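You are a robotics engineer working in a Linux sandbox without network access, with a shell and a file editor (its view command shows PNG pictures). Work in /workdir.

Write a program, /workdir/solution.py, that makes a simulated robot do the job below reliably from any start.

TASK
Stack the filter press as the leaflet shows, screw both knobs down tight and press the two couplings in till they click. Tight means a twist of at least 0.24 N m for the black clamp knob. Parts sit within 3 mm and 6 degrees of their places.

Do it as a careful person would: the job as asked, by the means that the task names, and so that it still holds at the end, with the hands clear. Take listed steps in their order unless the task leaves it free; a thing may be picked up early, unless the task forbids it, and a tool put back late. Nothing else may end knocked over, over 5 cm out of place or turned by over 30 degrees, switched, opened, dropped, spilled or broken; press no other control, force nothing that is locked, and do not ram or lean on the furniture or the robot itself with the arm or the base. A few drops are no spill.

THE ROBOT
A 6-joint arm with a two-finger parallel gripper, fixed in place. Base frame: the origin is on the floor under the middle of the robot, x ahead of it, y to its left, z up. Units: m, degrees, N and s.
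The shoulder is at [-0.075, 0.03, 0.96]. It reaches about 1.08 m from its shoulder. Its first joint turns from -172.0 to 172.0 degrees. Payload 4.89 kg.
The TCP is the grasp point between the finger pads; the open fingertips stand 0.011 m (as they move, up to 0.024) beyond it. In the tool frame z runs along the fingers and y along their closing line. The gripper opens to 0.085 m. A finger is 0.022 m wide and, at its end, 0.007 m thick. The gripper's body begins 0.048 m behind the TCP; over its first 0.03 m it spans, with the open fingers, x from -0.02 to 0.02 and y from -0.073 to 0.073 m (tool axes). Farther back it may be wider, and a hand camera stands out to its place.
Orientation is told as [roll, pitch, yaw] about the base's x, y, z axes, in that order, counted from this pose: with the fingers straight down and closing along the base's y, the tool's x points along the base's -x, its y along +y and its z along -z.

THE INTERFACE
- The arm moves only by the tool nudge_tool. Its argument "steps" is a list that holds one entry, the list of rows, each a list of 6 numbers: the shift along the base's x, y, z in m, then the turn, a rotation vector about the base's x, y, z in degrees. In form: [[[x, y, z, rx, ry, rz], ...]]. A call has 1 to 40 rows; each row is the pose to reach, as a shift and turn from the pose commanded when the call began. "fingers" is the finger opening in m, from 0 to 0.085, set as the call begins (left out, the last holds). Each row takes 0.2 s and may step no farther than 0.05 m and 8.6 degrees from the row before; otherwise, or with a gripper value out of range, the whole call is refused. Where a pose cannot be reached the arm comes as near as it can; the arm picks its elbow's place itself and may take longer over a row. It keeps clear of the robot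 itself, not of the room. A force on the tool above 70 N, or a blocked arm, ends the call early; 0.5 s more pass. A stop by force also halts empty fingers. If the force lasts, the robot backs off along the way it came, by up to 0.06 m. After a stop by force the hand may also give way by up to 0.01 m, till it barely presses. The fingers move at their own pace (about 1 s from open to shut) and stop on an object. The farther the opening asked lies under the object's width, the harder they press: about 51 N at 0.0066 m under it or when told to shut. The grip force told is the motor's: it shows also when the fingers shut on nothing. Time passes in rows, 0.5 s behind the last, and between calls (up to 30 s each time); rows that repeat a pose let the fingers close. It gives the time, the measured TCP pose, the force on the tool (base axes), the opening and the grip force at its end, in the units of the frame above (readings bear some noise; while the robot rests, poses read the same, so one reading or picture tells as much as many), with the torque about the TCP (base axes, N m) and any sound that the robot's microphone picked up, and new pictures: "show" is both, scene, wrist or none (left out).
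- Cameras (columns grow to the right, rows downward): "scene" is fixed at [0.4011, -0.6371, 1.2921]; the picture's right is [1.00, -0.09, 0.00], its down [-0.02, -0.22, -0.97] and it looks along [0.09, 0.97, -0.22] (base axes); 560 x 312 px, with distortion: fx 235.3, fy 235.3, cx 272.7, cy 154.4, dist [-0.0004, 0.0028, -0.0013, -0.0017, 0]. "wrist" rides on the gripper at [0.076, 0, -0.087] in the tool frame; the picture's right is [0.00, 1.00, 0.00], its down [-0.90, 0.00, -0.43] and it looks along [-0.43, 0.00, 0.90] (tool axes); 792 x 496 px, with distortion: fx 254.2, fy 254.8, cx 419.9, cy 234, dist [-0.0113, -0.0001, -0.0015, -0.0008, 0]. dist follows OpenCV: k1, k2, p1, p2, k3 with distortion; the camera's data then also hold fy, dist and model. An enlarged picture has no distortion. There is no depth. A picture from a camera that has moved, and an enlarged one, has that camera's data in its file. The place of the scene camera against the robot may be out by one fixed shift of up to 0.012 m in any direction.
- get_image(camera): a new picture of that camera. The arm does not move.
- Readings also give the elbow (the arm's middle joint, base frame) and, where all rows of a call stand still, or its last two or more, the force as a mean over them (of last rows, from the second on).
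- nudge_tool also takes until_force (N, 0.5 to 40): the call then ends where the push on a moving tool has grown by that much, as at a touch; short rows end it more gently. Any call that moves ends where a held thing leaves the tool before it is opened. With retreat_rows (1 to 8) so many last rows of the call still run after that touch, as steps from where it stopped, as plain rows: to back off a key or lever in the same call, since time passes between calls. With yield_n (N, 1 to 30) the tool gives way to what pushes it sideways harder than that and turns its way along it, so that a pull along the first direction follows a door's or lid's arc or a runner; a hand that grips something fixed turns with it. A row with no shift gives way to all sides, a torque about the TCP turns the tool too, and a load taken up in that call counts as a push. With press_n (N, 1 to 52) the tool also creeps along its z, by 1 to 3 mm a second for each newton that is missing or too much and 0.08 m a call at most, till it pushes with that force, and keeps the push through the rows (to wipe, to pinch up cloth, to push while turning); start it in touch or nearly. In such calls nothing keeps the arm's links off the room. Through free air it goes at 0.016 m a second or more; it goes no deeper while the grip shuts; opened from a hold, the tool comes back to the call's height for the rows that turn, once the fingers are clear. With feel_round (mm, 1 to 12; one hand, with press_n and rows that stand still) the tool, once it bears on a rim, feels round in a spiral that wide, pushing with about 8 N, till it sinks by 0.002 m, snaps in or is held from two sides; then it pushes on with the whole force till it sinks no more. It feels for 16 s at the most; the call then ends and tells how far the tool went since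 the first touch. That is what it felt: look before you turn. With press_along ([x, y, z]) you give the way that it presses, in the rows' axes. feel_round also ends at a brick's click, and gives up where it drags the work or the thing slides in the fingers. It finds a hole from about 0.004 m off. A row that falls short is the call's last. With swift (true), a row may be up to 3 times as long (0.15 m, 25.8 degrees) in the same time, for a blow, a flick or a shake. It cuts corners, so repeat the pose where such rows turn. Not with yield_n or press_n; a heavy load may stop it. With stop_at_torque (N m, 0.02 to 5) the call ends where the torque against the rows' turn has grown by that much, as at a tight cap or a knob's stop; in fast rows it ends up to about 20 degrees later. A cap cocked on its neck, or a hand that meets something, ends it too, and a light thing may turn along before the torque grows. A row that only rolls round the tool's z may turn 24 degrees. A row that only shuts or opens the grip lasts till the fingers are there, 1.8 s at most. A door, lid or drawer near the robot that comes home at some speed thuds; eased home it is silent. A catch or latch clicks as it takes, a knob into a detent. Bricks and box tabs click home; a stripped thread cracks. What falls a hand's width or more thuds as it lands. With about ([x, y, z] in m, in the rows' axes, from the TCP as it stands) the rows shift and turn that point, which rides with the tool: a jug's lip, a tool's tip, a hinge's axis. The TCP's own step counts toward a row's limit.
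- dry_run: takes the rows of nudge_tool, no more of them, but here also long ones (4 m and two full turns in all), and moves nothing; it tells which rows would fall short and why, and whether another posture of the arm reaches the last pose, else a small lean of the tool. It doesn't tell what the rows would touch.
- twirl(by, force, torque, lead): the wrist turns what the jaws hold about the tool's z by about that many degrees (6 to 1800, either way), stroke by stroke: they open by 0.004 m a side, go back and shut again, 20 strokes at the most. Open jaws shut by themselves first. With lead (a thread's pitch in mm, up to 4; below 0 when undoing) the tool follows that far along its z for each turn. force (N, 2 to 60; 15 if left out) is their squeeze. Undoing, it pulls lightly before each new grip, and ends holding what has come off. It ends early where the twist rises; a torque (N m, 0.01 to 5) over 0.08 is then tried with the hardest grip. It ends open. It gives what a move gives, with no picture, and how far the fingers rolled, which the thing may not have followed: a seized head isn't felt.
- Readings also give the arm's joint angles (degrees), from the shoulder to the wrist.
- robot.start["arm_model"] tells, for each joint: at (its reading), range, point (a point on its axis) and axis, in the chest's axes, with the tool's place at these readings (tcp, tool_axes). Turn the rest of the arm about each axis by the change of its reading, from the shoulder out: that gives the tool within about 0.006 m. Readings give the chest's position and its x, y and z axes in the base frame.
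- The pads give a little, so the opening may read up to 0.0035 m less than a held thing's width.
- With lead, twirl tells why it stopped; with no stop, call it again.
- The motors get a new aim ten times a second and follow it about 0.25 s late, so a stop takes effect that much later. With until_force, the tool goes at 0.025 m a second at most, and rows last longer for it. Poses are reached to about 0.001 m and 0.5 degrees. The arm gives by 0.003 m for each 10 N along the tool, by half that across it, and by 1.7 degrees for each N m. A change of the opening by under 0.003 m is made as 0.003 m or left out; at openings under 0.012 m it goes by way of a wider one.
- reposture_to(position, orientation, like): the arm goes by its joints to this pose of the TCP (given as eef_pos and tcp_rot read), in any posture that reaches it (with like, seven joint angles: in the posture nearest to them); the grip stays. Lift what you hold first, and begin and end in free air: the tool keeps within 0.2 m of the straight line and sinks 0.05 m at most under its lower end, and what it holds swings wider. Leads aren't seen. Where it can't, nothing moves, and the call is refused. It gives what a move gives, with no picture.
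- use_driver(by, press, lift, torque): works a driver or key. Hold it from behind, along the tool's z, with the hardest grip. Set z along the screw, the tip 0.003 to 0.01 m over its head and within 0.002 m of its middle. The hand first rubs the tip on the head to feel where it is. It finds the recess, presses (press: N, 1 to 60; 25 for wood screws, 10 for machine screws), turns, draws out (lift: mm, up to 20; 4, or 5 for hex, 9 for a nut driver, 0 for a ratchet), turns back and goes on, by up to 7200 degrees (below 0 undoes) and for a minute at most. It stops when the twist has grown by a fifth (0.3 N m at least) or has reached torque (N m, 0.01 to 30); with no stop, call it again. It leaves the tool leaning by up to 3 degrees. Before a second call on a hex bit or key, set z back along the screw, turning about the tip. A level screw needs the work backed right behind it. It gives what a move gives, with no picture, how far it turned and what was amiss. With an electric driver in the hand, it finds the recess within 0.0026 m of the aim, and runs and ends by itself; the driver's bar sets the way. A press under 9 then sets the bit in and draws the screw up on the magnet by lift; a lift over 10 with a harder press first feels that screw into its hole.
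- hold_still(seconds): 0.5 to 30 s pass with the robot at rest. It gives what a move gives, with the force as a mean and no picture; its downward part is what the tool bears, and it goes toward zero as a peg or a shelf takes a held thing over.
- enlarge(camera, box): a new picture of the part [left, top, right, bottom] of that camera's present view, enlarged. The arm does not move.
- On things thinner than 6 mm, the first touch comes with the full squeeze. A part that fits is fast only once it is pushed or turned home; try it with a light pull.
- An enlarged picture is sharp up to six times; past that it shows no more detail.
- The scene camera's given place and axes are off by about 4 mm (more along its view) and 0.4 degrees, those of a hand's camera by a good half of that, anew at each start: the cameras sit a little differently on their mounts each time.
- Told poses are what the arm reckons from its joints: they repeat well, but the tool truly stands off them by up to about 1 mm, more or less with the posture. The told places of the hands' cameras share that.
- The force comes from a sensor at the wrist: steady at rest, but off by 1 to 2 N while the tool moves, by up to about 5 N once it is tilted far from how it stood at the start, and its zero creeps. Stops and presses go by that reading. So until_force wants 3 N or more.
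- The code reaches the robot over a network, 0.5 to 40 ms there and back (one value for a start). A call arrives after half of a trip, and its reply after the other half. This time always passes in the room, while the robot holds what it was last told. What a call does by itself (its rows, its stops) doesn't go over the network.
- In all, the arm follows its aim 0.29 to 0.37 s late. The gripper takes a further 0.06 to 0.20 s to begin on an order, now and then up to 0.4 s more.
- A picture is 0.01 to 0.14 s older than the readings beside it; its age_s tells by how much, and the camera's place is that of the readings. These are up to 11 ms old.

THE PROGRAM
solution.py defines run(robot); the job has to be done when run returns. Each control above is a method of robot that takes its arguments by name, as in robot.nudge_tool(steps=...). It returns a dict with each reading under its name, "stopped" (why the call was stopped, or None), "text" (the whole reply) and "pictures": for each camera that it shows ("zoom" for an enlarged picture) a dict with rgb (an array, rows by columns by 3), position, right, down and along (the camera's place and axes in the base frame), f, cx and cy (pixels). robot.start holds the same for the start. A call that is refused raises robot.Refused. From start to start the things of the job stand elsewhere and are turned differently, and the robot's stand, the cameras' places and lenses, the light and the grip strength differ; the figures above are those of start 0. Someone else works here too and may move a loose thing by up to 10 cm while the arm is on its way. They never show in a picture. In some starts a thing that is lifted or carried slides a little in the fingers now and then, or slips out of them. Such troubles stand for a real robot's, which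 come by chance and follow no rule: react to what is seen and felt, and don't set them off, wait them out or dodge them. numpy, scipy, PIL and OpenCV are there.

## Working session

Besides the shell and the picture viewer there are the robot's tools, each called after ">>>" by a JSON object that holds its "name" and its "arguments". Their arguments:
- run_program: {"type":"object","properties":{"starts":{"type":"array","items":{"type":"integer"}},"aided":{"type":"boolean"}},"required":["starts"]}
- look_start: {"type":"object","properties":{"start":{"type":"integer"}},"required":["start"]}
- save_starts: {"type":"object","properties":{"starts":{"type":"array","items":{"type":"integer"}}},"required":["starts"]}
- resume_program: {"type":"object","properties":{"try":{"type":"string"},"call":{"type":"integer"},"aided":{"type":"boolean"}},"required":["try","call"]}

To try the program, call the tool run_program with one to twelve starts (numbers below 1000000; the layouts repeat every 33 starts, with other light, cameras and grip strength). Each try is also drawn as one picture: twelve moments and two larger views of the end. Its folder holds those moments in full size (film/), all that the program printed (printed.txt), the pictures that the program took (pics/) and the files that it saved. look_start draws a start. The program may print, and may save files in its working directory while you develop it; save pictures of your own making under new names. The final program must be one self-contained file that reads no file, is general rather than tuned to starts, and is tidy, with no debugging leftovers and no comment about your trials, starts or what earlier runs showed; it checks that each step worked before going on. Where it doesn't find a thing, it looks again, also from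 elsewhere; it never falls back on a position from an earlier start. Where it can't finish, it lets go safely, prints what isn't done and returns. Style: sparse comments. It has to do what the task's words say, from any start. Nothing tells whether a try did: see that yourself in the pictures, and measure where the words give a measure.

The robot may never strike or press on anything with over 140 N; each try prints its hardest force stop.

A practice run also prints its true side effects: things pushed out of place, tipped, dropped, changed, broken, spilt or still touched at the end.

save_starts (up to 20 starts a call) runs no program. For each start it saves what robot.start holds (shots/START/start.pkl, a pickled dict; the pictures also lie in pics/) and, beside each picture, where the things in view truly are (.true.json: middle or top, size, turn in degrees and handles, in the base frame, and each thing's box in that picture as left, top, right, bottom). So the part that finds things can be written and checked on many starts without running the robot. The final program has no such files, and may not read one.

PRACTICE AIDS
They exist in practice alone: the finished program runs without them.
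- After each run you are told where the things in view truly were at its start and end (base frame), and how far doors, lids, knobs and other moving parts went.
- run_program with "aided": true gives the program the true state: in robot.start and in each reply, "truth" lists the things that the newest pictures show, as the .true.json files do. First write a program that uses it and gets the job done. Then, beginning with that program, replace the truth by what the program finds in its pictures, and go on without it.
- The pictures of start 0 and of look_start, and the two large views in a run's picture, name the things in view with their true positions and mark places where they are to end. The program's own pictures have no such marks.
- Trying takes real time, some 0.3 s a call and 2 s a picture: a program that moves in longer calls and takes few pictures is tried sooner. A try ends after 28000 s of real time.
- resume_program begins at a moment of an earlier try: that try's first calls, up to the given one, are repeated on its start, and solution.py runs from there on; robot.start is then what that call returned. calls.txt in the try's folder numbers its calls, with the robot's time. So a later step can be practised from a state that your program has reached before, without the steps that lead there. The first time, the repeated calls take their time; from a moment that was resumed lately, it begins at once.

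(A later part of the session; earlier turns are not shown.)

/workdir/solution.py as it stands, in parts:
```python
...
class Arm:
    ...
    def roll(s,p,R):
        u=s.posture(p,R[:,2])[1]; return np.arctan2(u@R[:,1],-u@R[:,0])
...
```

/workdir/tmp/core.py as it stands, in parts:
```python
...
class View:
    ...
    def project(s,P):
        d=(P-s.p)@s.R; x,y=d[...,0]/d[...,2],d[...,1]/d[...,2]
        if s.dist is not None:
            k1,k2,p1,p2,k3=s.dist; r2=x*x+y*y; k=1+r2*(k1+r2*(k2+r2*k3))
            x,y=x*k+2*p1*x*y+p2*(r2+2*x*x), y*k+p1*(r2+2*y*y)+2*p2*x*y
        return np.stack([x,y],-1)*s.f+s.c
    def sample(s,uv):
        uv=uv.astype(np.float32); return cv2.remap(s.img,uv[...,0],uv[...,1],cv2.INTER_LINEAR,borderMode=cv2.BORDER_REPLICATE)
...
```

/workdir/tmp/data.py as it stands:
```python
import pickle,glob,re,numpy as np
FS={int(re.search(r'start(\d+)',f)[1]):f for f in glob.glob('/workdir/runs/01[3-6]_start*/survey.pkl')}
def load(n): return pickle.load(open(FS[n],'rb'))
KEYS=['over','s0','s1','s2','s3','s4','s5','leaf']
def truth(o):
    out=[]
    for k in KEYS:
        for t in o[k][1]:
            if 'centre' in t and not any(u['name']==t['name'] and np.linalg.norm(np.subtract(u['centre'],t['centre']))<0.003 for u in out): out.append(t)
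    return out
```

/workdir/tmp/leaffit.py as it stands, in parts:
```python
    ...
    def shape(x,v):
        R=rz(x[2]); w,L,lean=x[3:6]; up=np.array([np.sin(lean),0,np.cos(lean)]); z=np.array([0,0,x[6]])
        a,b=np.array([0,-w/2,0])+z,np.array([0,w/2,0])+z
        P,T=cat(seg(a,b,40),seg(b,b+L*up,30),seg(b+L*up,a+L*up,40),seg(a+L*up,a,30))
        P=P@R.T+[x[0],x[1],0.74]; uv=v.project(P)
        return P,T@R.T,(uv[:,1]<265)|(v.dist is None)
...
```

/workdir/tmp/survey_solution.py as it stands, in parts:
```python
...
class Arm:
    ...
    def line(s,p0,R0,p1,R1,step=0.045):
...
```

View /workdir/tmp/m.png

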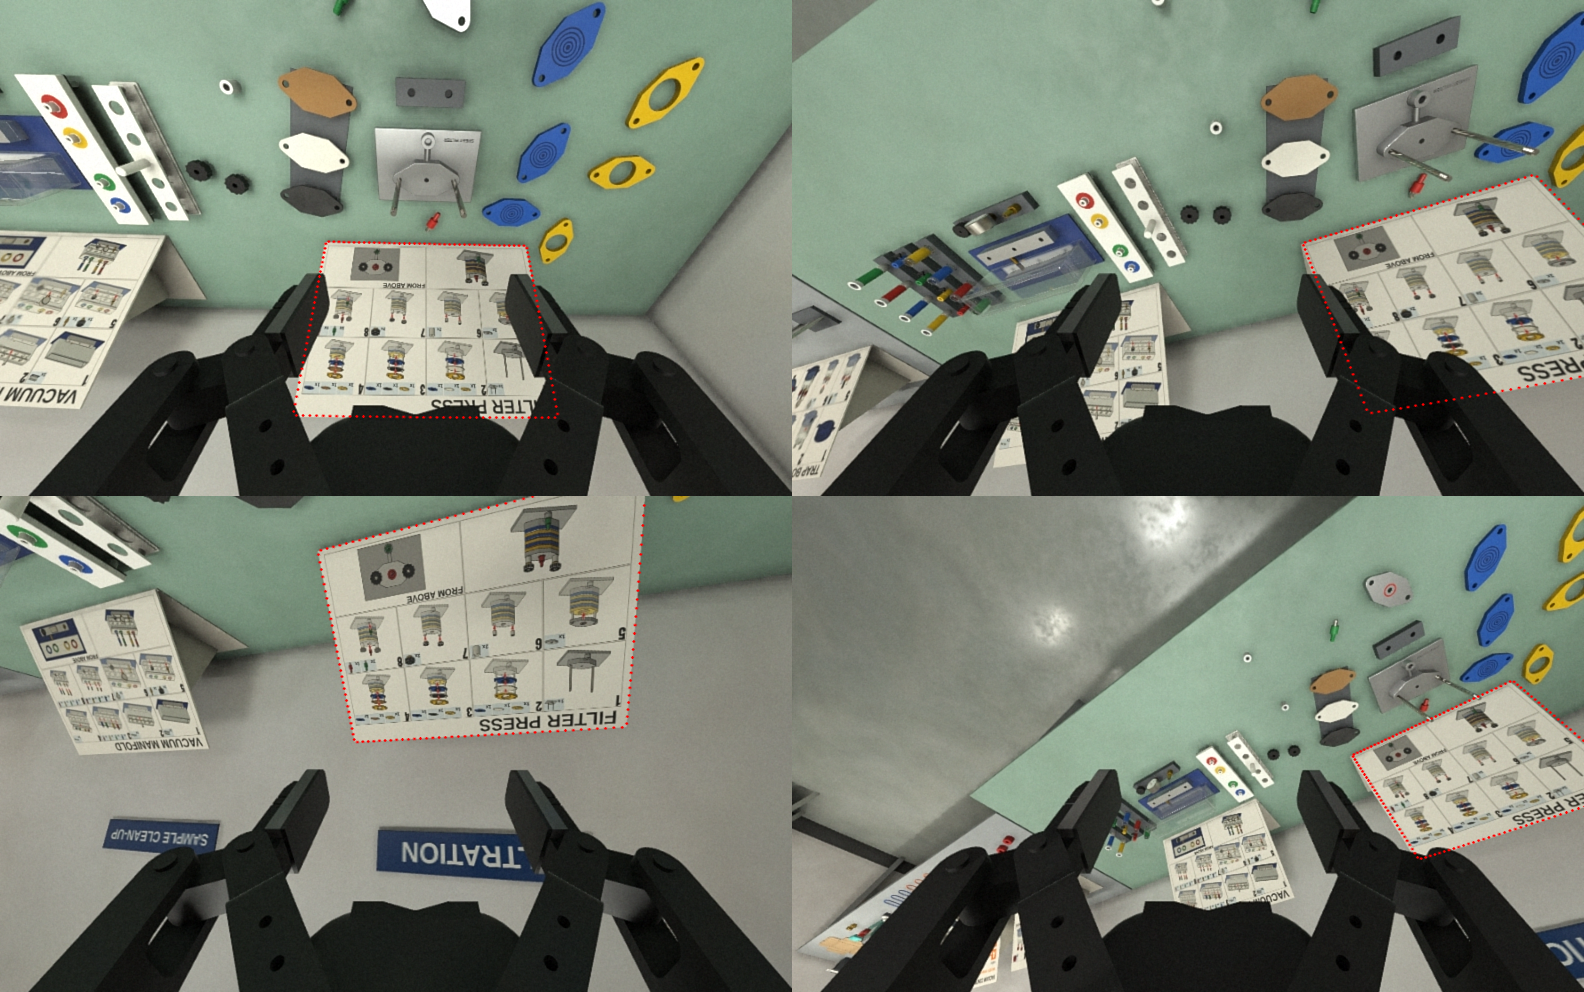

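```bash
cd /workdir; cat > tmp/col.py <<'EOF'
import sys; sys.path.insert(0,'tmp')
from data import *; from core import *
S={}
def feat(c): c=np.log(c+4.); return np.stack([c[...,0]-c[...,1],c[...,2]-c[...,1],c[...,1]],-1)
for n in range(1,33):
    o=load(n); T=truth(o); C=np.array([t['centre'] for t in T if t['size'][0]<0.12]); line=[]
    for k in ['s0','s1','s2','s3','s4','s5']:
        v=View(o[k][0]); rng=np.random.default_rng(0)
        P=np.repeat(C,40,0)+np.c_[rng.uniform(-.09,.09,(len(C)*40,2)),np.zeros(len(C)*40)]; P[:,2]=0.74
        uv=v.project(P); ok=(uv[:,1]>2)&(uv[:,1]<260)&(uv[:,0]>2)&(uv[:,0]<789)
        c=v.sample(uv[ok][None])[0]; f=feat(c); tb=np.median(f,0); line.append(np.median(c,0))
        near=np.linalg.norm((f-tb)[:,:2],axis=1)<0.12; S.setdefault('table',[]).extend((f-tb)[near])
        S.setdefault('tableabs',[]).append(tb)
        for t in T:
            nm=' '.join(t['name'].split()[::len(t['name'].split())-1]) if ' ' in t['name'] else t['name']; c=np.array(t['centre']); R=rz(np.radians(t['yaw'])); h=t['size'][2]/2
            if t['size'][0]>0.11 and t['size'][0]<0.12: Q=[[.032,.008,h],[-.032,.008,h],[.032,-.008,h],[-.032,-.008,h]]
            elif 'knob' in nm: Q=[[.01,0,h],[-.01,0,h],[0,.01,h],[0,-.01,h]]
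            elif 'sleeve' in nm: Q=[[.0068,0,h],[-.0068,0,h],[0,.0068,h],[0,-.0068,h]]
            elif 'let coupling' in t['name']: Q=[[0,0,0]]
            else: continue
            uv=v.project(c+np.array(Q)@R.T)
            if (uv[:,1]>2).all() and (uv[:,1]<260).all() and (uv[:,0]>2).all() and (uv[:,0]<789).all(): S.setdefault(nm,[]).append(np.median(feat(v.sample(uv[None])[0]),0)-tb)
    print(n,np.round(np.min(line,0)),np.round(np.max(line,0)),end=' | ' if n%3 else '\n')
print()
np.set_printoptions(precision=2,suppress=True)
for k,v in S.items():
    v=np.array(v); print(k.ljust(16),len(v),*[np.percentile(v[:,i],[1,10,50,90,99]) for i in range(3)])
EOF
python3 tmp/col.py
```

```text
1 [112. 120. 114.] [148. 165. 152.] | 2 [109. 124. 109.] [149. 169. 150.] | 3 [117. 137. 121.] [152. 177. 155.]
4 [119. 139. 128.] [173. 200. 180.] | 5 [122. 145. 136.] [144. 171. 160.] | 6 [ 94. 108.  99.] [131. 149. 135.]
7 [81. 98. 87.] [108. 124. 111.] | 8 [125. 148. 139.] [170. 198. 181.] | 9 [134. 151. 139.] [168. 188. 170.]
10 [106. 123. 109.] [130. 149. 130.] | 11 [166. 190. 174.] [197. 226. 202.] | 12 [ 92. 108. 102.] [129. 153. 140.]
13 [109. 124. 116.] [150. 164. 153.] | 14 [130. 151. 142.] [176. 203. 187.] | 15 [115. 141. 139.] [150. 180. 172.]
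16 [156. 171. 158.] [192. 212. 189.] | 17 [104. 127. 126.] [129. 156. 149.] | 18 [ 93. 114. 108.] [130. 156. 149.]
19 [119. 137. 127.] [153. 175. 163.] | 20 [ 95. 120. 115.] [125. 154. 144.] | 21 [129. 147. 127.] [172. 197. 170.]
22 [104. 121. 112.] [166. 188. 168.] | 23 [114. 135. 119.] [163. 190. 167.] | 24 [ 98. 111. 105.] [122. 137. 122.]
25 [130. 153. 141.] [168. 194. 176.] | 26 [122. 134. 113.] [151. 168. 142.] | 27 [136. 151. 133.] [165. 184. 163.]
28 [104. 122. 117.] [157. 173. 157.] | 29 [112. 129. 123.] [172. 193. 182.] | 30 [122. 139. 122.] [177. 194. 167.]
31 [102. 114. 100.] [129. 138. 126.] | 32 [125. 136. 120.] [191. 203. 175.] | 
table            50670 [-0.03 -0.02 -0.    0.01  0.08] [-0.04 -0.02 -0.    0.01  0.05] [-0.67 -0.16  0.02  0.16  0.26]
tableabs         192 [-0.22 -0.19 -0.15 -0.11 -0.08] [-0.18 -0.15 -0.11 -0.06 -0.04] [4.72 4.86 5.06 5.27 5.38]
blue plate       280 [-0.49 -0.46 -0.34 -0.16 -0.09] [0.52 0.58 0.68 0.72 0.74] [-0.65 -0.55 -0.47 -0.31 -0.2 ]
yellow frame     242 [0.15 0.32 0.35 0.36 0.38] [-1.72 -1.58 -1.42 -1.02 -0.7 ] [-0.16  0.    0.14  0.2   0.26]
brown pad        98 [0.38 0.39 0.4  0.42 0.44] [-0.34 -0.33 -0.32 -0.31 -0.3 ] [-0.26 -0.22 -0.15 -0.04 -0.01]
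steel plate      92 [0.11 0.13 0.14 0.16 0.18] [0.06 0.07 0.09 0.11 0.16] [-0.23 -0.14  0.23  0.47  0.63]
red coupling     100 [0.9  0.96 1.19 1.33 1.44] [-0.09 -0.06 -0.01  0.03  0.05] [-1.55 -1.2  -0.92 -0.59 -0.47]
green coupling   110 [-0.85 -0.76 -0.6  -0.43 -0.22] [-0.56 -0.51 -0.43 -0.32 -0.26] [-0.7  -0.36 -0.08  0.04  0.19]
white pad        102 [0.1  0.12 0.16 0.18 0.18] [0.04 0.04 0.06 0.12 0.16] [0.18 0.27 0.4  0.52 0.6 ]
black pad        101 [0.14 0.15 0.16 0.17 0.17] [0.05 0.07 0.08 0.09 0.09] [-0.97 -0.9  -0.77 -0.61 -0.52]
black knob       171 [0.11 0.13 0.15 0.16 0.17] [0.04 0.05 0.07 0.08 0.09] [-1.28 -1.17 -1.03 -0.66 -0.4 ]
white sleeve     188 [0.07 0.1  0.13 0.15 0.16] [0.03 0.04 0.07 0.1  0.12] [-0.1   0.05  0.2   0.34  0.45]
```

```bash
cd /workdir; python3 - <<'EOF'
import pickle,numpy as np,cv2
ims=[]
for r in ('006','007'):
    o=pickle.load(open(f'runs/{r}_start2/close.pkl','rb'))
    print(r,type(o),list(o.keys()) if isinstance(o,dict) else len(o))
EOF
grep -n -i "pad" runs/008_start2/printed.txt | head -8 | cut -c1-220; sed -n 1,30p runs/008_start2/printed.txt | cut -c1-200
```

```text
006 <class 'dict'> ['yellow', 'blue', 'green', 'greenside', 'red', 'head', 'pad', 'padside', 'knobside', 'knob', 'sleeve', 'press', 'pressside', 'rod', 'socket', 'block']
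007 <class 'dict'> ['b0', 'b1', 'b2', 'b3', 'b4', 'b5', 'b6', 'p0', 'p1', 'p2', 'p3', 'p4', 'p5', 'p6']
down 8.9 [0.4903, -0.1253, 0.7614] [0.2, 0.1, 108.4] F [-0.2, 0.6, -0.2] T [-0.06, -0.01, 0.01] 0.0751 0.1 []
grip 11.1 [0.4902, -0.1253, 0.7616] [0.2, 0.1, 108.7] F [0.0, -0.2, 0.4] T [0.04, 0.01, 0.02] 0.056 45.6 ['mean force: [-0.08, 0.02, 0.18]']
over 16.3 [0.7225, -0.1599, 0.9216] [-0.2, -0.2, 89.9] F [0.1, 0.3, 0.2] T [-0.03, 0.01, 0.02] 0.056 45.0 []
in 21.9 [0.7232, -0.1599, 0.8102] [-0.3, -0.3, 90.0] F [-0.7, 0.3, 1.4] T [0.03, -0.05, 0.02] 0.056 45.7 ["stopped in row 3: the force on the tool changed by as much as was asked; the commanded pose n
open 24.4 [0.7231, -0.1597, 0.8122] [-0.2, -0.2, 89.9] F [-0.5, 0.5, 0.1] T [-0.08, -0.06, 0.0] 0.0709 0.0 ['mean force: [-0.56, 0.56, 0.0]']
up 26.1 [0.7227, -0.1601, 0.9597] [0.3, 0.2, 89.9] F [-0.1, 0.1, -0.6] T [-0.01, -0.01, -0.01] 0.0709 0.2 []
down 32.9 [0.6989, -0.3361, 0.7718] [0.2, 0.1, 86.0] F [-0.2, 0.0, 0.4] T [0.02, -0.03, 0.02] 0.0757 0.0 []
grip 34.9 [0.6989, -0.3361, 0.7719] [0.2, 0.1, 86.0] F [-0.4, 0.1, 0.3] T [-0.01, -0.06, 0.02] 0.056 17.7 ['mean force: [-0.24, 0.04, 0.43]']
over 39.4 [0.7227, -0.1599, 0.9174] [0.4, 0.2, 89.9] F [-0.4, -0.1, 0.0] T [0.03, -0.03, 0.0] 0.056 17.3 []
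in 45.0 [0.7235, -0.1596, 0.8098] [-0.3, -0.7, 90.4] F [-0.8, -0.2, 1.7] T [0.06, -0.11, 0.01] 0.056 17.4 ["stopped in row 4: the force on the tool changed by as much as was asked; the commanded pose 
open 47.5 [0.7235, -0.1598, 0.8119] [-0.3, -0.7, 90.3] F [-0.9, 0.1, 0.2] T [-0.02, -0.13, 0.0] 0.0699 0.1 ['mean force: [-0.77, 0.14, 0.1]']
up 49.2 [0.7229, -0.1597, 0.9605] [0.0, 0.2, 90.0] F [-0.4, 0.0, -1.0] T [-0.02, -0.05, -0.02] 0.0699 0.0 []
```

```bash
cd /workdir; python3 - <<'EOF'
import pickle,numpy as np,cv2
o=pickle.load(open('runs/006_start2/close.pkl','rb'))
print([type(x) for x in o['knob']], o['knob'][0].keys())
def z(k): return [x for x in o[k] if isinstance(x,dict) and 'rgb' in x][-1]['rgb']
t=[np.clip(255*(z(k)/255.)**0.7,0,255).astype(np.uint8) for k in('knob','knobside','padside','greenside','sleeve','pressside')]
t=[cv2.resize(i,(594,372),interpolation=cv2.INTER_AREA) for i in t]
cv2.imwrite('tmp/m.png',np.vstack([np.hstack(t[:3]),np.hstack(t[3:])])[...,::-1])
for k in o:
    a=[x for x in o[k] if isinstance(x,dict) and 'rgb' in x]
    w,zz=a[0],a[-1]
    s=zz['f']/w['f']; u0,v0=w['cx']-zz['cx']/s,w['cy']-zz['cy']/s
    crop=w['rgb'][max(0,int(v0)):int(v0+496/s),max(0,int(u0)):int(u0+792/s)]
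    print(k,round(s,1),crop.reshape(-1,3).mean(0).round(),zz['rgb'].reshape(-1,3).mean(0).round(),end='; ')
EOF
```

```text
[<class 'dict'>, <class 'dict'>] dict_keys(['position', 'right', 'down', 'along', 'f', 'cx', 'cy', 'fy', 'dist', 'model', 'age_s', 'rgb'])
yellow 4.2 [114. 114.  76.] [106. 107.  71.]; blue 4.2 [112. 134. 149.] [100. 121. 134.]; green 5.9 [77. 94. 78.] [76. 92. 76.]; greenside 5.9 [63. 79. 64.] [65. 81. 66.]; red 5.9 [126. 130. 113.] [125. 128. 112.]; head 4.3 [176. 184. 172.] [144. 150. 139.]; pad 4.2 [130. 121.  94.] [127. 118.  92.]; padside 4.7 [121. 118.  95.] [120. 117.  94.]; knobside 5.9 [104. 121. 105.] [105. 122. 106.]; knob 5.9 [ 94. 107.  93.] [ 96. 109.  95.]; sleeve 5.9 [ 93. 107.  93.] [ 98. 113.  98.]; press 3.7 [143. 150. 140.] [111. 117. 108.]; pressside 3.1 [125. 130. 118.] [132. 137. 124.]; rod 5.9 [158. 156. 140.] [169. 167. 150.]; socket 5.9 [ 96. 101.  92.] [105. 110. 101.]; block 4.1 [ 96. 107.  96.] [103. 115. 103.]; 
```

View /workdir/tmp/m.png

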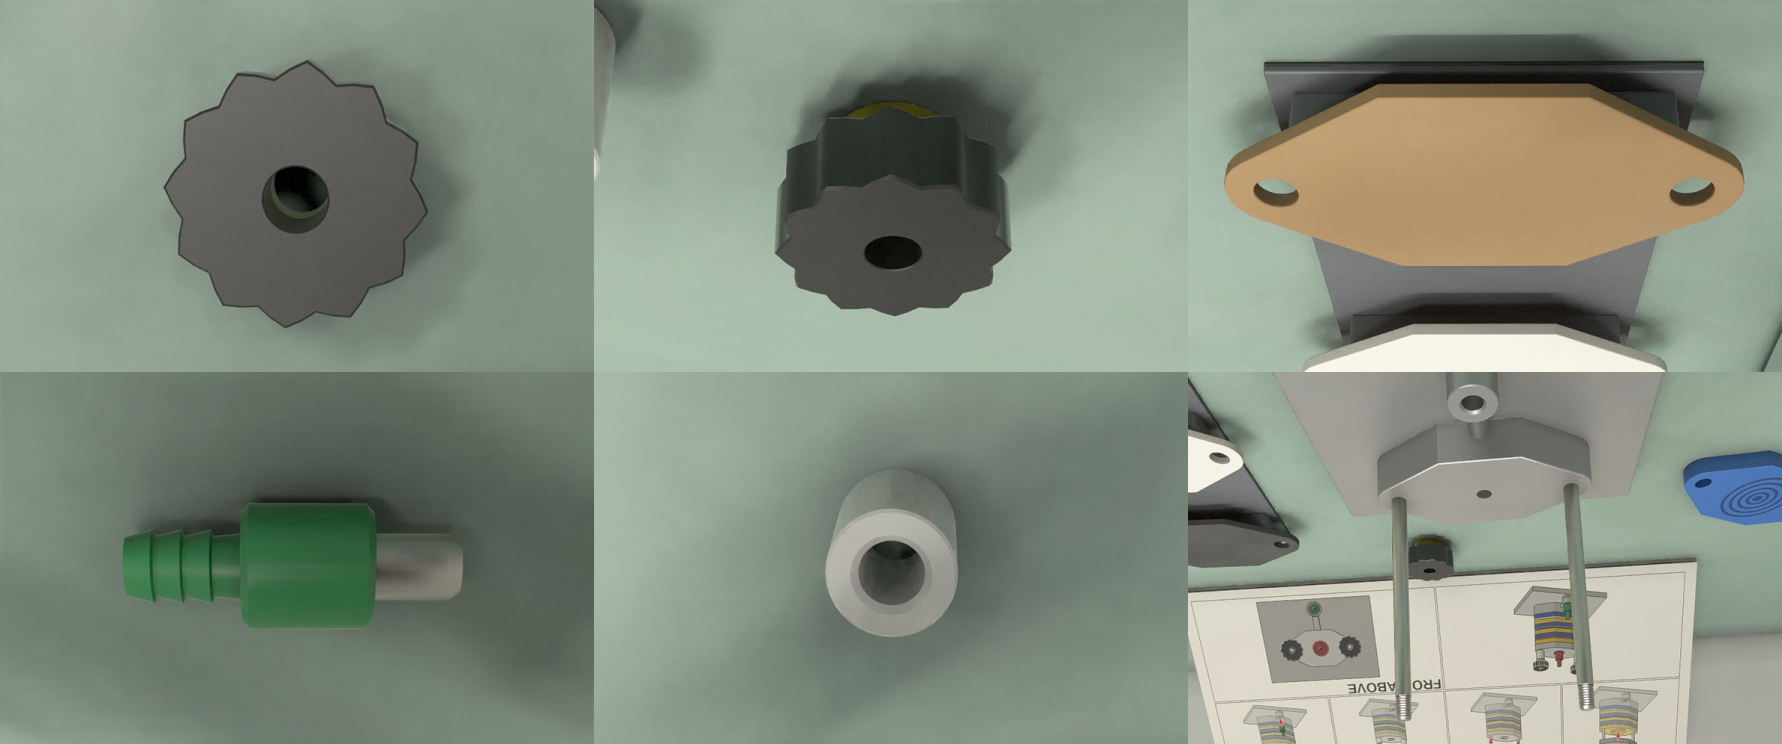

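```bash
cd /workdir; cat > src/a_geometry.py <<'EOF'
"""Assembles the filter press: the stack, two sleeves, two knobs and two couplings."""
from dataclasses import dataclass
from itertools import product

import cv2
import numpy as np
from scipy import ndimage
from scipy.spatial.transform import Rotation

MM = 1e-3
DEG = np.pi / 180
UP = np.array([0.0, 0.0, 1.0])
inv, norm = np.linalg.inv, np.linalg.norm


class Trouble(Exception):
    """A step went wrong; it may be tried again."""


# ---------------------------------------------------------------- geometry

def heading(angle):
    return np.array([np.cos(angle), np.sin(angle), 0.0])


def bearing(vector):
    return np.arctan2(vector[1], vector[0])


def wrap(angle, period=2 * np.pi):
    return (angle + period / 2) % period - period / 2


def frame(origin=(0, 0, 0), turn=(0, 0, 0)):
    pose = np.eye(4)
    pose[:3, :3] = cv2.Rodrigues(np.array(turn, float))[0]
    pose[:3, 3] = origin
    return pose


def turn_between(a, b):
    return Rotation.from_matrix(b[:3, :3] @ a[:3, :3].T).as_rotvec()


def nudged(pose, shift=(0, 0, 0), turn=(0, 0, 0)):
    """The pose shifted and turned about its own origin, in base axes."""
    return frame(pose[:3, 3] + shift, turn) @ frame(-pose[:3, 3]) @ pose


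def apply(pose, points):
    return np.asarray(points) @ pose[:3, :3].T + pose[:3, 3]


def tool_pose(position, azimuth, lean=0.0):
    """The camera stands out towards azimuth; the fingers lean that way from straight down."""
    return frame(position, azimuth * UP) @ frame(turn=(0, -lean, 0)) @ np.diag([1.0, -1, -1, 1])


def circle(radius, x=0, y=0, corners=32):
    angle = np.arange(corners) * 2 * np.pi / corners
    return np.c_[x + radius * np.cos(angle), y + radius * np.sin(angle)]


def rectangle(x0, x1, y0, y1):
    return np.array([[x0, y0], [x1, y0], [x1, y1], [x0, y1]], float)


def hull(outline):
    return outline[cv2.convexHull(np.float32(outline), returnPoints=False)[:, 0]]


def trace(outline, height, step):
    """Evenly spaced points and tangents along a closed outline."""
    sides = np.roll(outline, -1, 0) - outline
    lengths = norm(sides, axis=1)
    ends = np.cumsum(lengths)
    count = max(12, int(ends[-1] / step))
    way = (np.arange(count) + 0.5) * ends[-1] / count
    side = np.searchsorted(ends, way)
    tangents = sides[side] / lengths[side, None]
    points = outline[side] + (way - ends[side] + lengths[side])[:, None] * tangents
    return np.c_[points, np.full(count, height)], np.c_[tangents, np.zeros(count)]


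class Solid:
    """Prisms (outline, bottom, top) along z with flat marks (outline, height) on them, in mm."""

    def __init__(self, prisms, marks=(), step=2.0):
        self.step = step * MM
        self.prisms, self.faces = [], []
        for outline, bottom, top in prisms:
            corners = hull(outline) * MM
            sides = np.roll(corners, -1, 0) - corners
            normals = np.c_[sides[:, 1], -sides[:, 0]] / norm(sides, axis=1)[:, None]
            walls = np.c_[normals, np.zeros(len(sides)), -(normals * corners).sum(1)]
            self.prisms.append((corners, bottom * MM, top * MM))
            self.faces.append(np.r_[walls, [[0, 0, -1, bottom * MM], [0, 0, 1, -top * MM]]])
        rims = [(outline, z) for outline, *ends in prisms for z in ends] + list(marks)
        self.rims = [trace(outline * MM, z * MM, self.step) for outline, z in rims]
        self.cloud = np.vstack([points for points, _ in self.rims])

    def hides(self, points, eye):
        hidden = np.zeros(len(points), bool)
        for faces in self.faces:
            a = points @ faces[:, :3].T + faces[:, 3] + 0.2 * MM
            b = faces[:, :3] @ eye + faces[:, 3] + 0.2 * MM
            crossing = a / np.where(a == b, 1e-12, a - b)
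            enter = np.where(a > 0, np.where(b > 0, 2, crossing), 0).max(1)
            leave = np.where((a <= 0) & (b > 0), crossing, 1).min(1)
            hidden |= enter < leave
        return hidden

    def edges(self, eye):
        """Points and tangents of the edges that show from eye."""
        pieces = list(self.rims)
        for (corners, bottom, top), faces in zip(self.prisms, self.faces):
            facing = faces[:-2, :3] @ eye + faces[:-2, 3] > 0
            heights = np.arange(bottom + self.step / 2, top, self.step)
            upright = np.tile(UP, (len(heights), 1))
            for corner in corners[facing != np.roll(facing, 1)]:
                pieces.append((np.r_[corner, 0] + heights[:, None] * UP, upright))
        points, tangents = map(np.vstack, zip(*pieces))
        shown = ~self.hides(points, eye)
        return points[shown], tangents[shown]


EOF
cat > src/b_parts.py <<'EOF'
# ---------------------------------------------------------------- the parts

# Bounds on log red/green, log blue/green and log green, each less that of the bench top.
COLOURS = {
    'bench': ((-0.07, -0.07, -1.2), (0.07, 0.07, 0.6)),
    'blue': ((-2.0, 0.33, -2.0), (0.15, 2.0, 1.0)),
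    'yellow': ((0.08, -4.0, -1.0), (0.6, -0.55, 1.0)),
    'brown': ((0.27, -0.52, -1.0), (0.62, -0.16, 0.6)),
    'red': ((0.55, -0.3, -3.0), (4.0, 0.5, 0.5)),
    'pink': ((0.26, -0.15, -3.0), (4.0, 0.4, 1.0)),
    'green': ((-3.0, -1.5, -2.0), (-0.14, -0.14, 0.6)),
    'white': ((0.05, -0.02, -0.2), (0.25, 0.22, 2.0)),
    'steel': ((0.05, -0.02, -0.7), (0.25, 0.22, 2.0)),
    'black': ((0.06, -0.03, -4.0), (0.26, 0.22, -0.25)),
}
ROD_Y, ROD_TOP, PLATEN_TOP, SOCKET_X, SOCKET_TOP = 45, 154, 36, -60, 32
PLATE = hull(np.r_[rectangle(-20, 20, -28, 28), circle(11, ROD_Y), circle(11, -ROD_Y)])
STAR = circle(1, corners=24) * np.tile([[18.0], [15.6]], (12, 1))


@dataclass(eq=False)
class Kind:
    name: str
    form: str
    solid: Solid
    probes: list     # (colour, points) that tell it from its look-alikes
    rests: list      # ways to lie on the bench, each (pose, turn after which it looks the same)
    height: float = 0.0
    width: float = 0.0


def spots(outline, z):
    return np.c_[outline, np.full(len(outline), z)] * MM


def lying(radius, length):
    return frame((-length / 2 * MM, 0, radius * MM), (0, 90 * DEG, 0)), 360 * DEG


def plate(name, colour, height, middle=None, rings=()):
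    holes = [circle(4.8, ROD_Y), circle(4.8, -ROD_Y)] + [circle(r) for r in rings]
    solid = Solid([(PLATE, 0, height)], [(hole, height) for hole in holes], 2.5)
    face = np.r_[circle(4, 31, corners=6), circle(4, -31, corners=6)]
    probes = [(colour, spots(face, height))]
    if middle:
        probes.append((middle, spots(circle(10.5, corners=8), height)))
    return Kind(name, 'plate', solid, probes, [(frame(), 180 * DEG)], height * MM, 56 * MM)


def coupling(name, colour):
    solid = Solid([(circle(4.5), 0, 12), (circle(8.5), 12, 30), (circle(4.4), 30, 46)], step=1.2)
    axis = np.outer([17, 21, 25], UP) * MM
    probes = [(colour, axis), (colour, np.outer([36, 39, 42], UP) * MM)]
    return Kind(name, 'coupling', solid, probes, [lying(8.5, 42)], 46 * MM, 17 * MM)


def press_solid():
    rods = [(circle(4, 0, side * ROD_Y), PLATEN_TOP, ROD_TOP) for side in (1, -1)]
    return Solid([(rectangle(-74.5, 50, -84, 84), 0, 12), (PLATE[:, ::-1], 12, PLATEN_TOP),
                  (circle(10.5, SOCKET_X), 12, SOCKET_TOP), *rods],
                 [(circle(3.85), PLATEN_TOP), (circle(5.6, SOCKET_X), SOCKET_TOP)], 3.0)


BLUE = plate('blue plate', 'blue', 10)
YELLOW = plate('yellow frame', 'yellow', 10, rings=[22])
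WHITE_PAD = plate('white pad', 'white', 4, 'white')
BLACK_PAD = plate('black pad', 'black', 4, 'black')
BROWN_PAD = plate('brown pad', 'brown', 4, 'brown')
HEAD = plate('head plate', 'steel', 14, 'pink', rings=[5, 12])
SLEEVE = Kind('sleeve', 'sleeve', Solid([(circle(9), 0, 22)], [(circle(4.4), 22)], 1.2),
              [('white', spots(circle(6.7, corners=8), 22))],
              [(frame(), 1 * DEG)], 22 * MM, 18 * MM)
KNOB = Kind('knob', 'knob', Solid([(circle(10), 0, 7), (STAR, 7, 21)], [(circle(4.5), 21)], 1.5),
            [('black', spots(circle(10, corners=8), 21))],
            [(frame(), 30 * DEG)], 21 * MM, 35 * MM)
GREEN = coupling('green coupling', 'green')
RED = coupling('red coupling', 'red')
PRESS = Kind('press', 'press', press_solid(),
             [('steel', spots(np.r_[circle(12, -40, 60, 6), circle(12, -40, -60, 6)], 12))],
             [(frame(), 360 * DEG)])
LEAFLET = Kind('leaflet', 'leaflet', Solid([(rectangle(0, 300, -210, 210), 0, 3)], step=10),
               [('steel', spots(rectangle(8, 110, -195, 195), 3))],
               [(frame((0, 0, 2 * MM), (0, -60 * DEG, 0)), 360 * DEG)])

STACK = [BLUE, WHITE_PAD, YELLOW, BLUE, BLACK_PAD, YELLOW, BLUE, BROWN_PAD, YELLOW, HEAD]
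RECIPE = STACK + [SLEEVE, SLEEVE, KNOB, KNOB, GREEN, RED]


@dataclass(eq=False)
class Thing:
    kind: Kind
    pose: np.ndarray
    quality: float = 0.0

    @property
    def cloud(self):
        return apply(self.pose, self.kind.solid.cloud)

    @property
    def middle(self):
        return apply(self.pose, self.kind.height / 2 * UP)

    def hides(self, points, eye):
        back = inv(self.pose)
        return self.kind.solid.hides(apply(back, points), apply(back, eye))


EOF
cat > src/c_vision.py <<'EOF'
# ---------------------------------------------------------------- vision

def fingertip(opening):
    """How far the fingertips stand beyond the TCP."""
    return np.sqrt(0.0575 ** 2 - (opening / 2 - 0.0055) ** 2) - 0.033


class View:
    """A picture of the hand camera; mount corrects the camera's told place."""

    def __init__(self, picture, tool, opening, mount):
        self.tool, self.opening = tool, opening
        self.focal = np.array([picture['f'], picture.get('fy', picture['f'])])
        self.centre = np.array([picture['cx'], picture['cy']]) - 0.5
        self.distortion = picture.get('dist', np.zeros(5))
        u, _, vt = np.linalg.svd(np.c_[picture['right'], picture['down'], picture['along']])
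        self.told = frame(picture['position'])
        self.told[:3, :3] = u @ vt
        self.remount(mount)
        self.image = cv2.GaussianBlur(np.float32(picture['rgb']), (0, 0), 0.8)
        self.size = np.array(self.image.shape[1::-1])
        self.tone = self.bench_tone()

    def remount(self, mount):
        self.camera = self.told @ mount
        self.eye = self.camera[:3, 3]

    @staticmethod
    def tones(rgb):
        red, green, blue = np.moveaxis(np.log(rgb + 4), -1, 0)
        return np.stack([red - green, blue - green, green], -1)

    def bench_tone(self):
        """The bench top is the largest pale green area."""
        tones = self.tones(cv2.blur(self.image, (4, 4))[:self.size[1] * 6 // 10:4, ::4]).reshape(-1, 3)
        pale = tones[(np.abs(tones[:, :2] + 0.1) < 0.2).all(1) & (tones[:, 2] > 3.8)]
        if len(pale) < 100:
            return np.median(tones, 0)
        tone = np.median(pale[np.argsort(pale[:, 0] + pale[:, 1])[:len(pale) // 6]], 0)
        for _ in range(4):
            distance = norm(pale[:, :2] - tone[:2], axis=1)
            tone = np.median(pale[distance <= max(0.05, distance.min())], 0)
        return tone

    def project(self, points):
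        local = (points - self.eye) @ self.camera[:3, :3]
        depth = np.maximum(local[..., 2], 0.01)
        x, y = np.clip(local[..., 0] / depth, -2, 2), np.clip(local[..., 1] / depth, -2, 2)
        k1, k2, p1, p2, k3 = self.distortion
        r2 = x * x + y * y
        k = 1 + r2 * (k1 + r2 * (k2 + r2 * k3))
        bent = [x * k + 2 * p1 * x * y + p2 * (r2 + 2 * x * x),
                y * k + 2 * p2 * x * y + p1 * (r2 + 2 * y * y)]
        return np.stack(bent, -1) * self.focal + self.centre

    def sees(self, points, blockers=()):
        pixels = self.project(points)
        seen = ((pixels > 3) & (pixels < self.size - 4)).all(-1)
        seen &= (points - self.eye) @ self.camera[:3, 2] > 0.03
        back, tip = inv(self.tool), fingertip(self.opening)
        eye, local = apply(back, self.eye), apply(back, points)
        for x in (12 * MM, 0, -12 * MM):
            part = (eye[0] - x) / np.maximum(eye[0] - local[..., 0], 1e-6)
            y, z = (eye[i] + part * (local[..., i] - eye[i]) for i in (1, 2))
            beside = np.abs(y) - self.opening / 2
            finger = (beside > -1 * MM) & (beside < 16 * MM + 0.8 * (tip - z)) & (z < tip + 2 * MM)
            seen &= ~((part < 1) & (finger | (z < -30 * MM)))
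        for blocker in blockers:
            seen[seen] = ~blocker.hides(points[seen], self.eye)
        return seen

    def sample(self, pixels):
        grid = np.float32(pixels).reshape(-1, pixels.shape[-2], 2)
        colours = cv2.remap(self.image, grid, None, cv2.INTER_LINEAR, None, cv2.BORDER_REPLICATE)
        return colours.reshape(*pixels.shape[:-1], 3)

    def is_colour(self, colour, points):
        tones = self.tones(self.sample(self.project(points))) - self.tone
        low, high = COLOURS[colour]
        return ((tones > low) & (tones < high)).all(-1)

    def edge_offsets(self, points, tangents, reach):
        """How far the nearest edge lies from each point, and the way in which that counts."""
        pixels = self.project(points)
        slopes = np.stack([self.project(points + axis) - pixels for axis in np.eye(3) * 1e-5], -1)
        along = np.einsum('nij,nj->ni', slopes, tangents)
        along /= norm(along, axis=1)[:, None] + 1e-12
        across = along[:, ::-1] * [1, -1]
        way = np.einsum('nij,ni->nj', slopes, across) / 1e-5
        scale = norm(way, axis=1) + 1e-9
        span = np.clip(reach * np.median(scale), 1.5, 30)
        steps = np.arange(-int(2 * span) - 3, int(2 * span) + 4) / 2
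        line = pixels[:, None] + steps[:, None] * across[:, None]
        profile = sum(self.sample(line + k * along[:, None]) for k in (-1.2, 0, 1.2)) / 3
        slope = norm(profile[:, 2:] - profile[:, :-2], axis=2)
        before, here, after, steps = slope[:, :-2], slope[:, 1:-1], slope[:, 2:], steps[2:-2]
        merit = np.sqrt(here) * np.exp(-(steps / span) ** 2)
        merit *= (here >= after) & (here > before) & (here > 4)
        best = np.arange(len(points)), merit.argmax(1)
        bend = np.minimum(before[best] - 2 * here[best] + after[best], -1e-6)
        offsets = steps[best[1]] + 0.25 * (before[best] - after[best]) / bend
        noise = np.hypot(0.15 * MM, 0.45 / scale)
        return np.where(merit[best] > 0, offsets / scale, 1.0), way / scale[:, None], noise


FLAT = np.array([20 * MM, 20 * MM, 0, 0, 0, 20 * DEG])
LEVEL = np.array([20 * MM, 20 * MM, 10 * MM, 0, 0, 20 * DEG])
FREE = np.array([5 * MM, 5 * MM, 5 * MM, 4 * DEG, 4 * DEG, 5 * DEG])


def fit(thing, views, slack, reach=3 * MM, blockers=(), mount=None):
    """Moves the thing's edges onto those in the views; a given mount is adjusted with it."""
    pose, total = thing.pose, np.zeros(12)
    slack = np.r_[slack, np.repeat([1.5 * MM, 0.15 * DEG], 3) * (mount is not None)]
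    free = slack > 0
    for reach in np.geomspace(reach, 0.8 * MM, 4 + 2 * int(reach > 5 * MM)):
        rows, offsets, noises = [], [], []
        for view in views:
            points, tangents = thing.kind.solid.edges(apply(inv(pose), view.eye))
            points, tangents = apply(pose, points), tangents @ pose[:3, :3].T
            seen = view.sees(points, blockers)
            if seen.sum() < 0.25 * len(seen):
                continue
            points, axes = points[seen], view.camera[:3, :3]
            offset, way, noise = view.edge_offsets(points, tangents[seen], reach)
            rows.append(np.c_[way, np.cross(points - pose[:3, 3], way),
                              -way @ axes, -np.cross(points - view.eye, way) @ axes])
            offsets.append(offset)
            noises.append(noise)
        if not rows:
            return Thing(thing.kind, thing.pose)
        noise = np.concatenate(noises)
        rows, offset = np.vstack(rows)[:, free] / noise[:, None], np.concatenate(offsets) / noise
        prior, change = 9 / slack[free] ** 2, np.zeros(12)
        for i in range(7):
            width = np.maximum(1.5, reach * 0.7 ** i / noise)
            weighted = rows.T / (1 + ((offset - rows @ change[free]) / width) ** 2) ** 2
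            change[free] = np.linalg.solve(weighted @ rows + np.diag(prior),
                                           weighted @ offset - prior * total[free])
        total += change
        pose = nudged(pose, change[:3], change[3:6])
        if mount is not None:
            mount[:] = mount @ frame(change[6:9], change[9:])
            for view in views:
                view.remount(mount)
    return Thing(thing.kind, pose, np.mean(np.abs(offset - rows @ change[free]) < 1.8))


def coloured_right(thing, views, blockers=()):
    for colour, points in thing.kind.probes:
        points = apply(thing.pose, points)
        votes = np.concatenate([view.is_colour(colour, points)[view.sees(points, blockers)]
                                for view in views])
        if len(votes) < len(points) / 2 or votes.mean() < 0.55:
            return False
    return True


def level_grid(low, high, level, cell):
    x, y = np.meshgrid(np.arange(low[0], high[0], cell), np.arange(low[1], high[1], cell),
                       indexing='ij')
    return np.stack([x, y, np.full(x.shape, level)], -1)


def search(view, kind, centre, half, floor, blockers=(), least=0.3):
    """Likely poses of a kind near centre: its outline is slid over the areas of its colour."""
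    found = []
    for rest, period in kind.rests:
        points, tangents = kind.solid.edges(apply(inv(rest), 3 * UP))
        points, tangents = apply(rest, points), tangents @ rest[:3, :3].T
        level = points[:, 2].min() if kind is LEAFLET else np.median(points[:, 2])
        near = (np.abs(points[:, 2] - level) < 9 * MM) & (np.abs(tangents[:, 2]) < 0.5)
        points, tangents = points[near], tangents[near]
        radius = norm(points[:, :2], axis=1).max()
        cell = np.clip(radius / 25, 1 * MM, 3 * MM)
        margin = int(radius / cell) + 2
        yaws = np.arange(0, period, max(2.5 * cell / radius, 2 * DEG))

        coarse = level_grid(centre - half, centre + half, floor + level, 3 * MM)
        mask = view.is_colour(kind.probes[0][0], coarse)
        mask &= norm(coarse - view.eye, axis=-1) < 2.6 * (view.eye[2] - floor)
        mask[mask] = view.sees(coarse[mask], blockers)
        labels, _ = ndimage.label(ndimage.binary_opening(mask, np.ones((2, 2))), np.ones((3, 3)))
        for number, box in enumerate(ndimage.find_objects(labels), 1):
            area = coarse[box][labels[box] == number]
            if len(area) * (3 * MM) ** 2 < 0.12 * radius ** 2:
                continue
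            border = (margin + 6) * cell
            grid = level_grid(area.min(0) - border, area.max(0) + border, floor + level, cell)
            image = view.sample(view.project(grid))
            slope = cv2.Sobel(image, -1, 0, 1) + 1j * cv2.Sobel(image, -1, 1, 0)
            field = (slope ** 2).sum(-1)
            field *= view.sees(grid) / (np.abs(field) + 60 ** 2)
            field = cv2.GaussianBlur(np.float32(np.dstack([field.real, field.imag])), (0, 0), 0.8)
            scores = []
            for yaw in yaws:
                turn = frame(turn=yaw * UP)
                at = np.round(apply(turn, points)[:, :2] / cell).astype(int) + margin
                twice = 2 * bearing(apply(turn, tangents).T)
                template = np.zeros((2 * margin + 1, 2 * margin + 1, 2), np.float32)
                np.add.at(template, tuple(at.T), -np.c_[np.cos(twice), np.sin(twice)] / len(at))
                scores.append(cv2.matchTemplate(field, template, cv2.TM_CCORR))
            best, turn = np.max(scores, 0), np.argmax(scores, 0)
            peaks = (best == ndimage.maximum_filter(best, max(5, margin // 2))) & (best > least)
            for i, j in np.argwhere(peaks):
                place = grid[i + margin, j + margin] - level * UP
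                thing = Thing(kind, frame(place, yaws[turn[i, j]] * UP) @ rest, best[i, j])
                if coloured_right(thing, [view], blockers):
                    found.append(thing)
    return sorted(found, key=lambda thing: -thing.quality)


EOF
cat > build.sh <<'EOF'
#!/bin/bash
# build.sh [extra file appended for practice]
cd /workdir; cat src/*.py $1 > solution.py; python3 -c "import ast;ast.parse(open('solution.py').read())"
EOF
chmod +x build.sh
cat > tmp/S.py <<'EOF'
import glob,sys,time,pickle
exec(compile(''.join(open(f).read() for f in sorted(glob.glob('/workdir/src/*.py'))),'SRC','exec'))
from data import *
np.set_printoptions(precision=4,suppress=True,linewidth=170)
NAMES={'blue drain plate':BLUE,'yellow spacer frame':YELLOW,'white filter pad':WHITE_PAD,'black filter pad':BLACK_PAD,'brown filter pad':BROWN_PAD,'steel head plate':HEAD,'white sleeve':SLEEVE,'black clamp knob':KNOB,'red inlet coupling':RED,'green outlet coupling':GREEN}
def toolof(p,rot):
    T=frame(p); T[:3,:3]=Rotation.from_euler('xyz',rot,degrees=True).as_matrix()@np.diag([-1.,1,-1]); return T
def viewof(o,k): return View(o[k][0],toolof(o[k][2],o[k][3]),0.085,frame())
def overlay(view,things,scale=2,im=None):
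    im=cv2.resize(view.image,None,fx=scale,fy=scale,interpolation=cv2.INTER_CUBIC).clip(0,255).astype(np.uint8)
    for t in things:
        P=apply(t.pose,t.kind.solid.edges(apply(inv(t.pose),view.eye))[0]); P=P[view.sees(P)]
        for u in (view.project(P)+.5)*scale-.5: cv2.circle(im,tuple(np.round(u*16).astype(int).tolist()),10,(255,0,255),-1,cv2.LINE_AA,4)
    return im
EOF
cat > tmp/t1.py <<'EOF'
import sys; sys.path.insert(0,'tmp')
from S import *
st={}
for n in map(int,sys.argv[1:]):
    o=load(n); T=[t for t in truth(o) if t['name'] in NAMES]
    w=[t for t in T if 'white filter' in t['name']][0]; f=np.radians(w['yaw']+90); c=np.r_[w['centre'][:2],0]+0.177*heading(f+np.pi/2)
    for k in ['s0','s1','s2','s3','s4','s5']:
        v=viewof(o,k)
        for kind in dict.fromkeys(RECIPE):
            t0=time.time(); F=search(v,kind,c,0.55,0.754 if kind.height<0.005 else 0.74,least=0.15); s=st.setdefault(kind.name,dict(t=[],tp=[],fp=[],miss=0)); s['t'].append(time.time()-t0)
            mine=[t for t in T if NAMES[t['name']] is kind]
            for t in mine:
                m=[x for x in F if norm(x.middle[:2]-t['centre'][:2])<0.008]
                P=np.array(t['centre'])+np.c_[circle(max(t['size'])/2,corners=8),np.zeros(8)]
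                if m: s['tp'].append(m[0].quality)
                elif v.sees(P).all() and norm(P[0]-v.eye)<0.55: s['miss']+=1; print('miss',n,k,kind.name,v.project(np.array(t['centre'])).round())
            s['fp']+=[x.quality for x in F if all(norm(x.middle[:2]-t['centre'][:2])>0.03 for t in mine)]
for k,s in st.items(): print(k.ljust(15),'t %.2f'%np.mean(s['t']),'tp',len(s['tp']),np.percentile(s['tp'],[0,5,50]).round(2),'miss',s['miss'],'fp',len(s['fp']),np.sort(s['fp'])[::-1][[0,len(s['fp'])//10,len(s['fp'])//2]].round(2) if s['fp'] else '')
EOF
python3 tmp/t1.py 1 5 7 11 12 16
```

```text
miss 7 s1 green coupling [405. 165.]
miss 16 s1 green coupling [348. 236.]
miss 16 s2 yellow frame [339. 126.]
blue plate      t 0.12 tp 74 [0.18 0.34 0.75] miss 0 fp 21 [0.33 0.27 0.25]
white pad       t 0.50 tp 30 [0.28 0.48 0.86] miss 0 fp 1770 [0.5  0.36 0.26]
yellow frame    t 0.09 tp 67 [0.39 0.5  0.85] miss 1 fp 1 [0.19 0.19 0.19]
black pad       t 0.41 tp 25 [0.32 0.37 0.65] miss 0 fp 251 [0.47 0.35 0.23]
brown pad       t 0.05 tp 23 [0.42 0.63 0.77] miss 0 fp 0 
head plate      t 0.59 tp 23 [0.43 0.48 0.68] miss 0 fp 10 [0.36 0.36 0.33]
sleeve          t 0.14 tp 40 [0.55 0.72 0.84] miss 0 fp 3491 [0.86 0.36 0.19]
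knob            t 0.20 tp 41 [0.16 0.27 0.46] miss 0 fp 329 [0.3  0.22 0.18]
green coupling  t 0.08 tp 17 [0.21 0.27 0.33] miss 2 fp 0 
red coupling    t 0.11 tp 23 [0.28 0.28 0.39] miss 0 fp 0 
```

```bash
cd /workdir; sed -n '/^def run/,$p' runs/007_start2/solution.py | head -40; cat > tmp/t2.py <<'EOF'
import sys; sys.path.insert(0,'tmp')
from S import *
o=pickle.load(open('runs/007_start2/close.pkl','rb'))
CAM=np.eye(4); a=np.array([-0.43,0,0.90]); a/=norm(a); CAM[:3,:3]=np.c_[[0,1,0],np.cross(a,[0,1,0]),a]; CAM[:3,3]=[0.076,0,-0.087]
def V(p):
    v=View(p,np.eye(4),0.085,frame()); v.tool=v.told@inv(CAM); return v
for z in (0,1):
  for name,kind,P in (('b',BLUE,frame((0.4903,-0.1253,0.74),(0,0,108.4*DEG))),('p',PRESS,frame((0.7232,-0.16,0.74)))):
    vs=[V(o[name+str(i)][z]) for i in range(7)]; m=frame()
    t0=time.time(); t=fit(Thing(kind,P),vs,LEVEL,mount=m)
    print(z,name,t.pose[:3,3],round(bearing(t.pose[:,0])/DEG,2),round(t.quality,2),m[:3,3]*1e3,turn_between(frame(),m)/DEG,round(time.time()-t0,2))
    for v in vs:
        u=fit(t,[v],LEVEL); print('    ',((u.pose[:3,3]-t.pose[:3,3])*1e3).round(2),round(turn_between(t.pose,u.pose)[2]/DEG,2),round(u.quality,2),end='')
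    print()
cv2.imwrite('tmp/m.png',np.hstack([overlay(v,[t],1) for v in vs[:2]])[...,::-1])
EOF
python3 tmp/t2.py
```

```text
def run(robot):
    a=Arm(robot); out={}
    def shot(name,P,yaw,pitch,dist,half):
        R=ypr(yaw,pitch); T=R@R0
        ax=T@np.array([-0.2,0,0.98]); cam=np.array(P)-ax*dist
        p=cam-T@np.array([0.076,0,-0.087])
        a.go([a.p[0],a.p[1],max(a.p[2],0.95)],a.R); a.go([p[0],p[1],max(p[2],0.95)],R)
        r=a.go(p,R,show='wrist'); c=r['pictures']['wrist']
        out[name]=(c,zoom_at(robot,c,P,half),{k:v for k,v in r.items() if k!='pictures'})
    B=[0.491,-0.125,0.75]
    for i,(y,p,d) in enumerate([(-100,11,0.18),(-40,0,0.2),(19,11,0.16),(19,11,0.3),(19,-30,0.2),(80,11,0.18),(130,-15,0.2)]):
        shot(f'b{i}',B,y,p,d,0.055)
    B=[0.70,-0.16,0.81]
    for i,(y,p,d) in enumerate([(90,-20,0.3),(45,-40,0.3),(0,-50,0.3),(0,-15,0.28),(0,11,0.26),(-45,-40,0.3),(-90,-20,0.3)]):
        shot(f'p{i}',B,y,p,d,0.09)
    pickle.dump(out,open('close.pkl','wb'))
0 b [ 0.4908 -0.1255  0.7397] 108.87 0.99 [ 0.2722 -0.6569 -1.2042] [ 0.0467 -0.0453 -0.016 ] 0.03
     [0.07 0.14 0.03] 0.09 0.97     [0.09 0.08 0.03] 0.01 0.97     [ 0.03 -0.14  0.13] 0.05 1.0     [-0.02  0.05 -0.35] 0.18 1.0     [ 0.46  0.13 -0.75] -0.24 0.99     [ 0.09 -0.02  0.33] 0.09 0.99     [-0.03  0.09  0.33] -0.14 0.99
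0 p [ 0.7235 -0.1599  0.74  ] 0.09 0.75 [ 0.4521  0.1393 -1.8994] [ 0.1076 -0.0303 -0.1128] 0.08
     [ 0.01 -0.03 -0.45] 0.04 0.81     [-0.94 -0.84  3.41] 0.08 0.71     [-0.52  0.02  0.51] -0.07 0.74     [ 0.14  0.16 -0.57] -0.06 0.85     [-0.01  0.14 -0.25] -0.05 0.77     [ 0.01 -0.06 -0.2 ] -0.05 0.77     [-0.11 -0.54 -1.06] -0.04 0.75
1 b [ 0.4908 -0.1254  0.7398] 108.75 0.97 [ 0.4267 -0.5645 -1.3125] [ 0.0521 -0.0879 -0.0034] 0.03
     [ 0.01 -0.    0.4 ] 0.1 1.0     [ 0.32 -0.22 -0.68] -0.05 0.97     [ 0.01 -0.04  0.04] -0.09 0.95     [-0.07  0.12 -0.67] -0.08 0.96     [ 0.4  -0.02 -0.52] -0.11 1.0     [-0.06 -0.   -0.27] 0.07 0.92     [0.1  0.08 0.35] -0.04 0.97
1 p [ 0.7234 -0.1597  0.7403] 0.16 0.75 [ 0.5759  0.2627 -1.5212] [ 0.1414 -0.0216 -0.1472] 0.09
     [ 0.12  0.62 -1.16] 0.09 0.79     [-0.4  -0.39  1.46] 0.09 0.65     [-1.04 -0.13  0.8 ] -0.06 0.64     [-0.09 -0.    0.17] -0.03 0.7     [ 0.01  0.03 -0.65] 0.01 0.96     [-0.3   0.2  -0.34] 0.02 0.74     [ 0.16 -0.9  -1.3 ] -0.05 0.88
```

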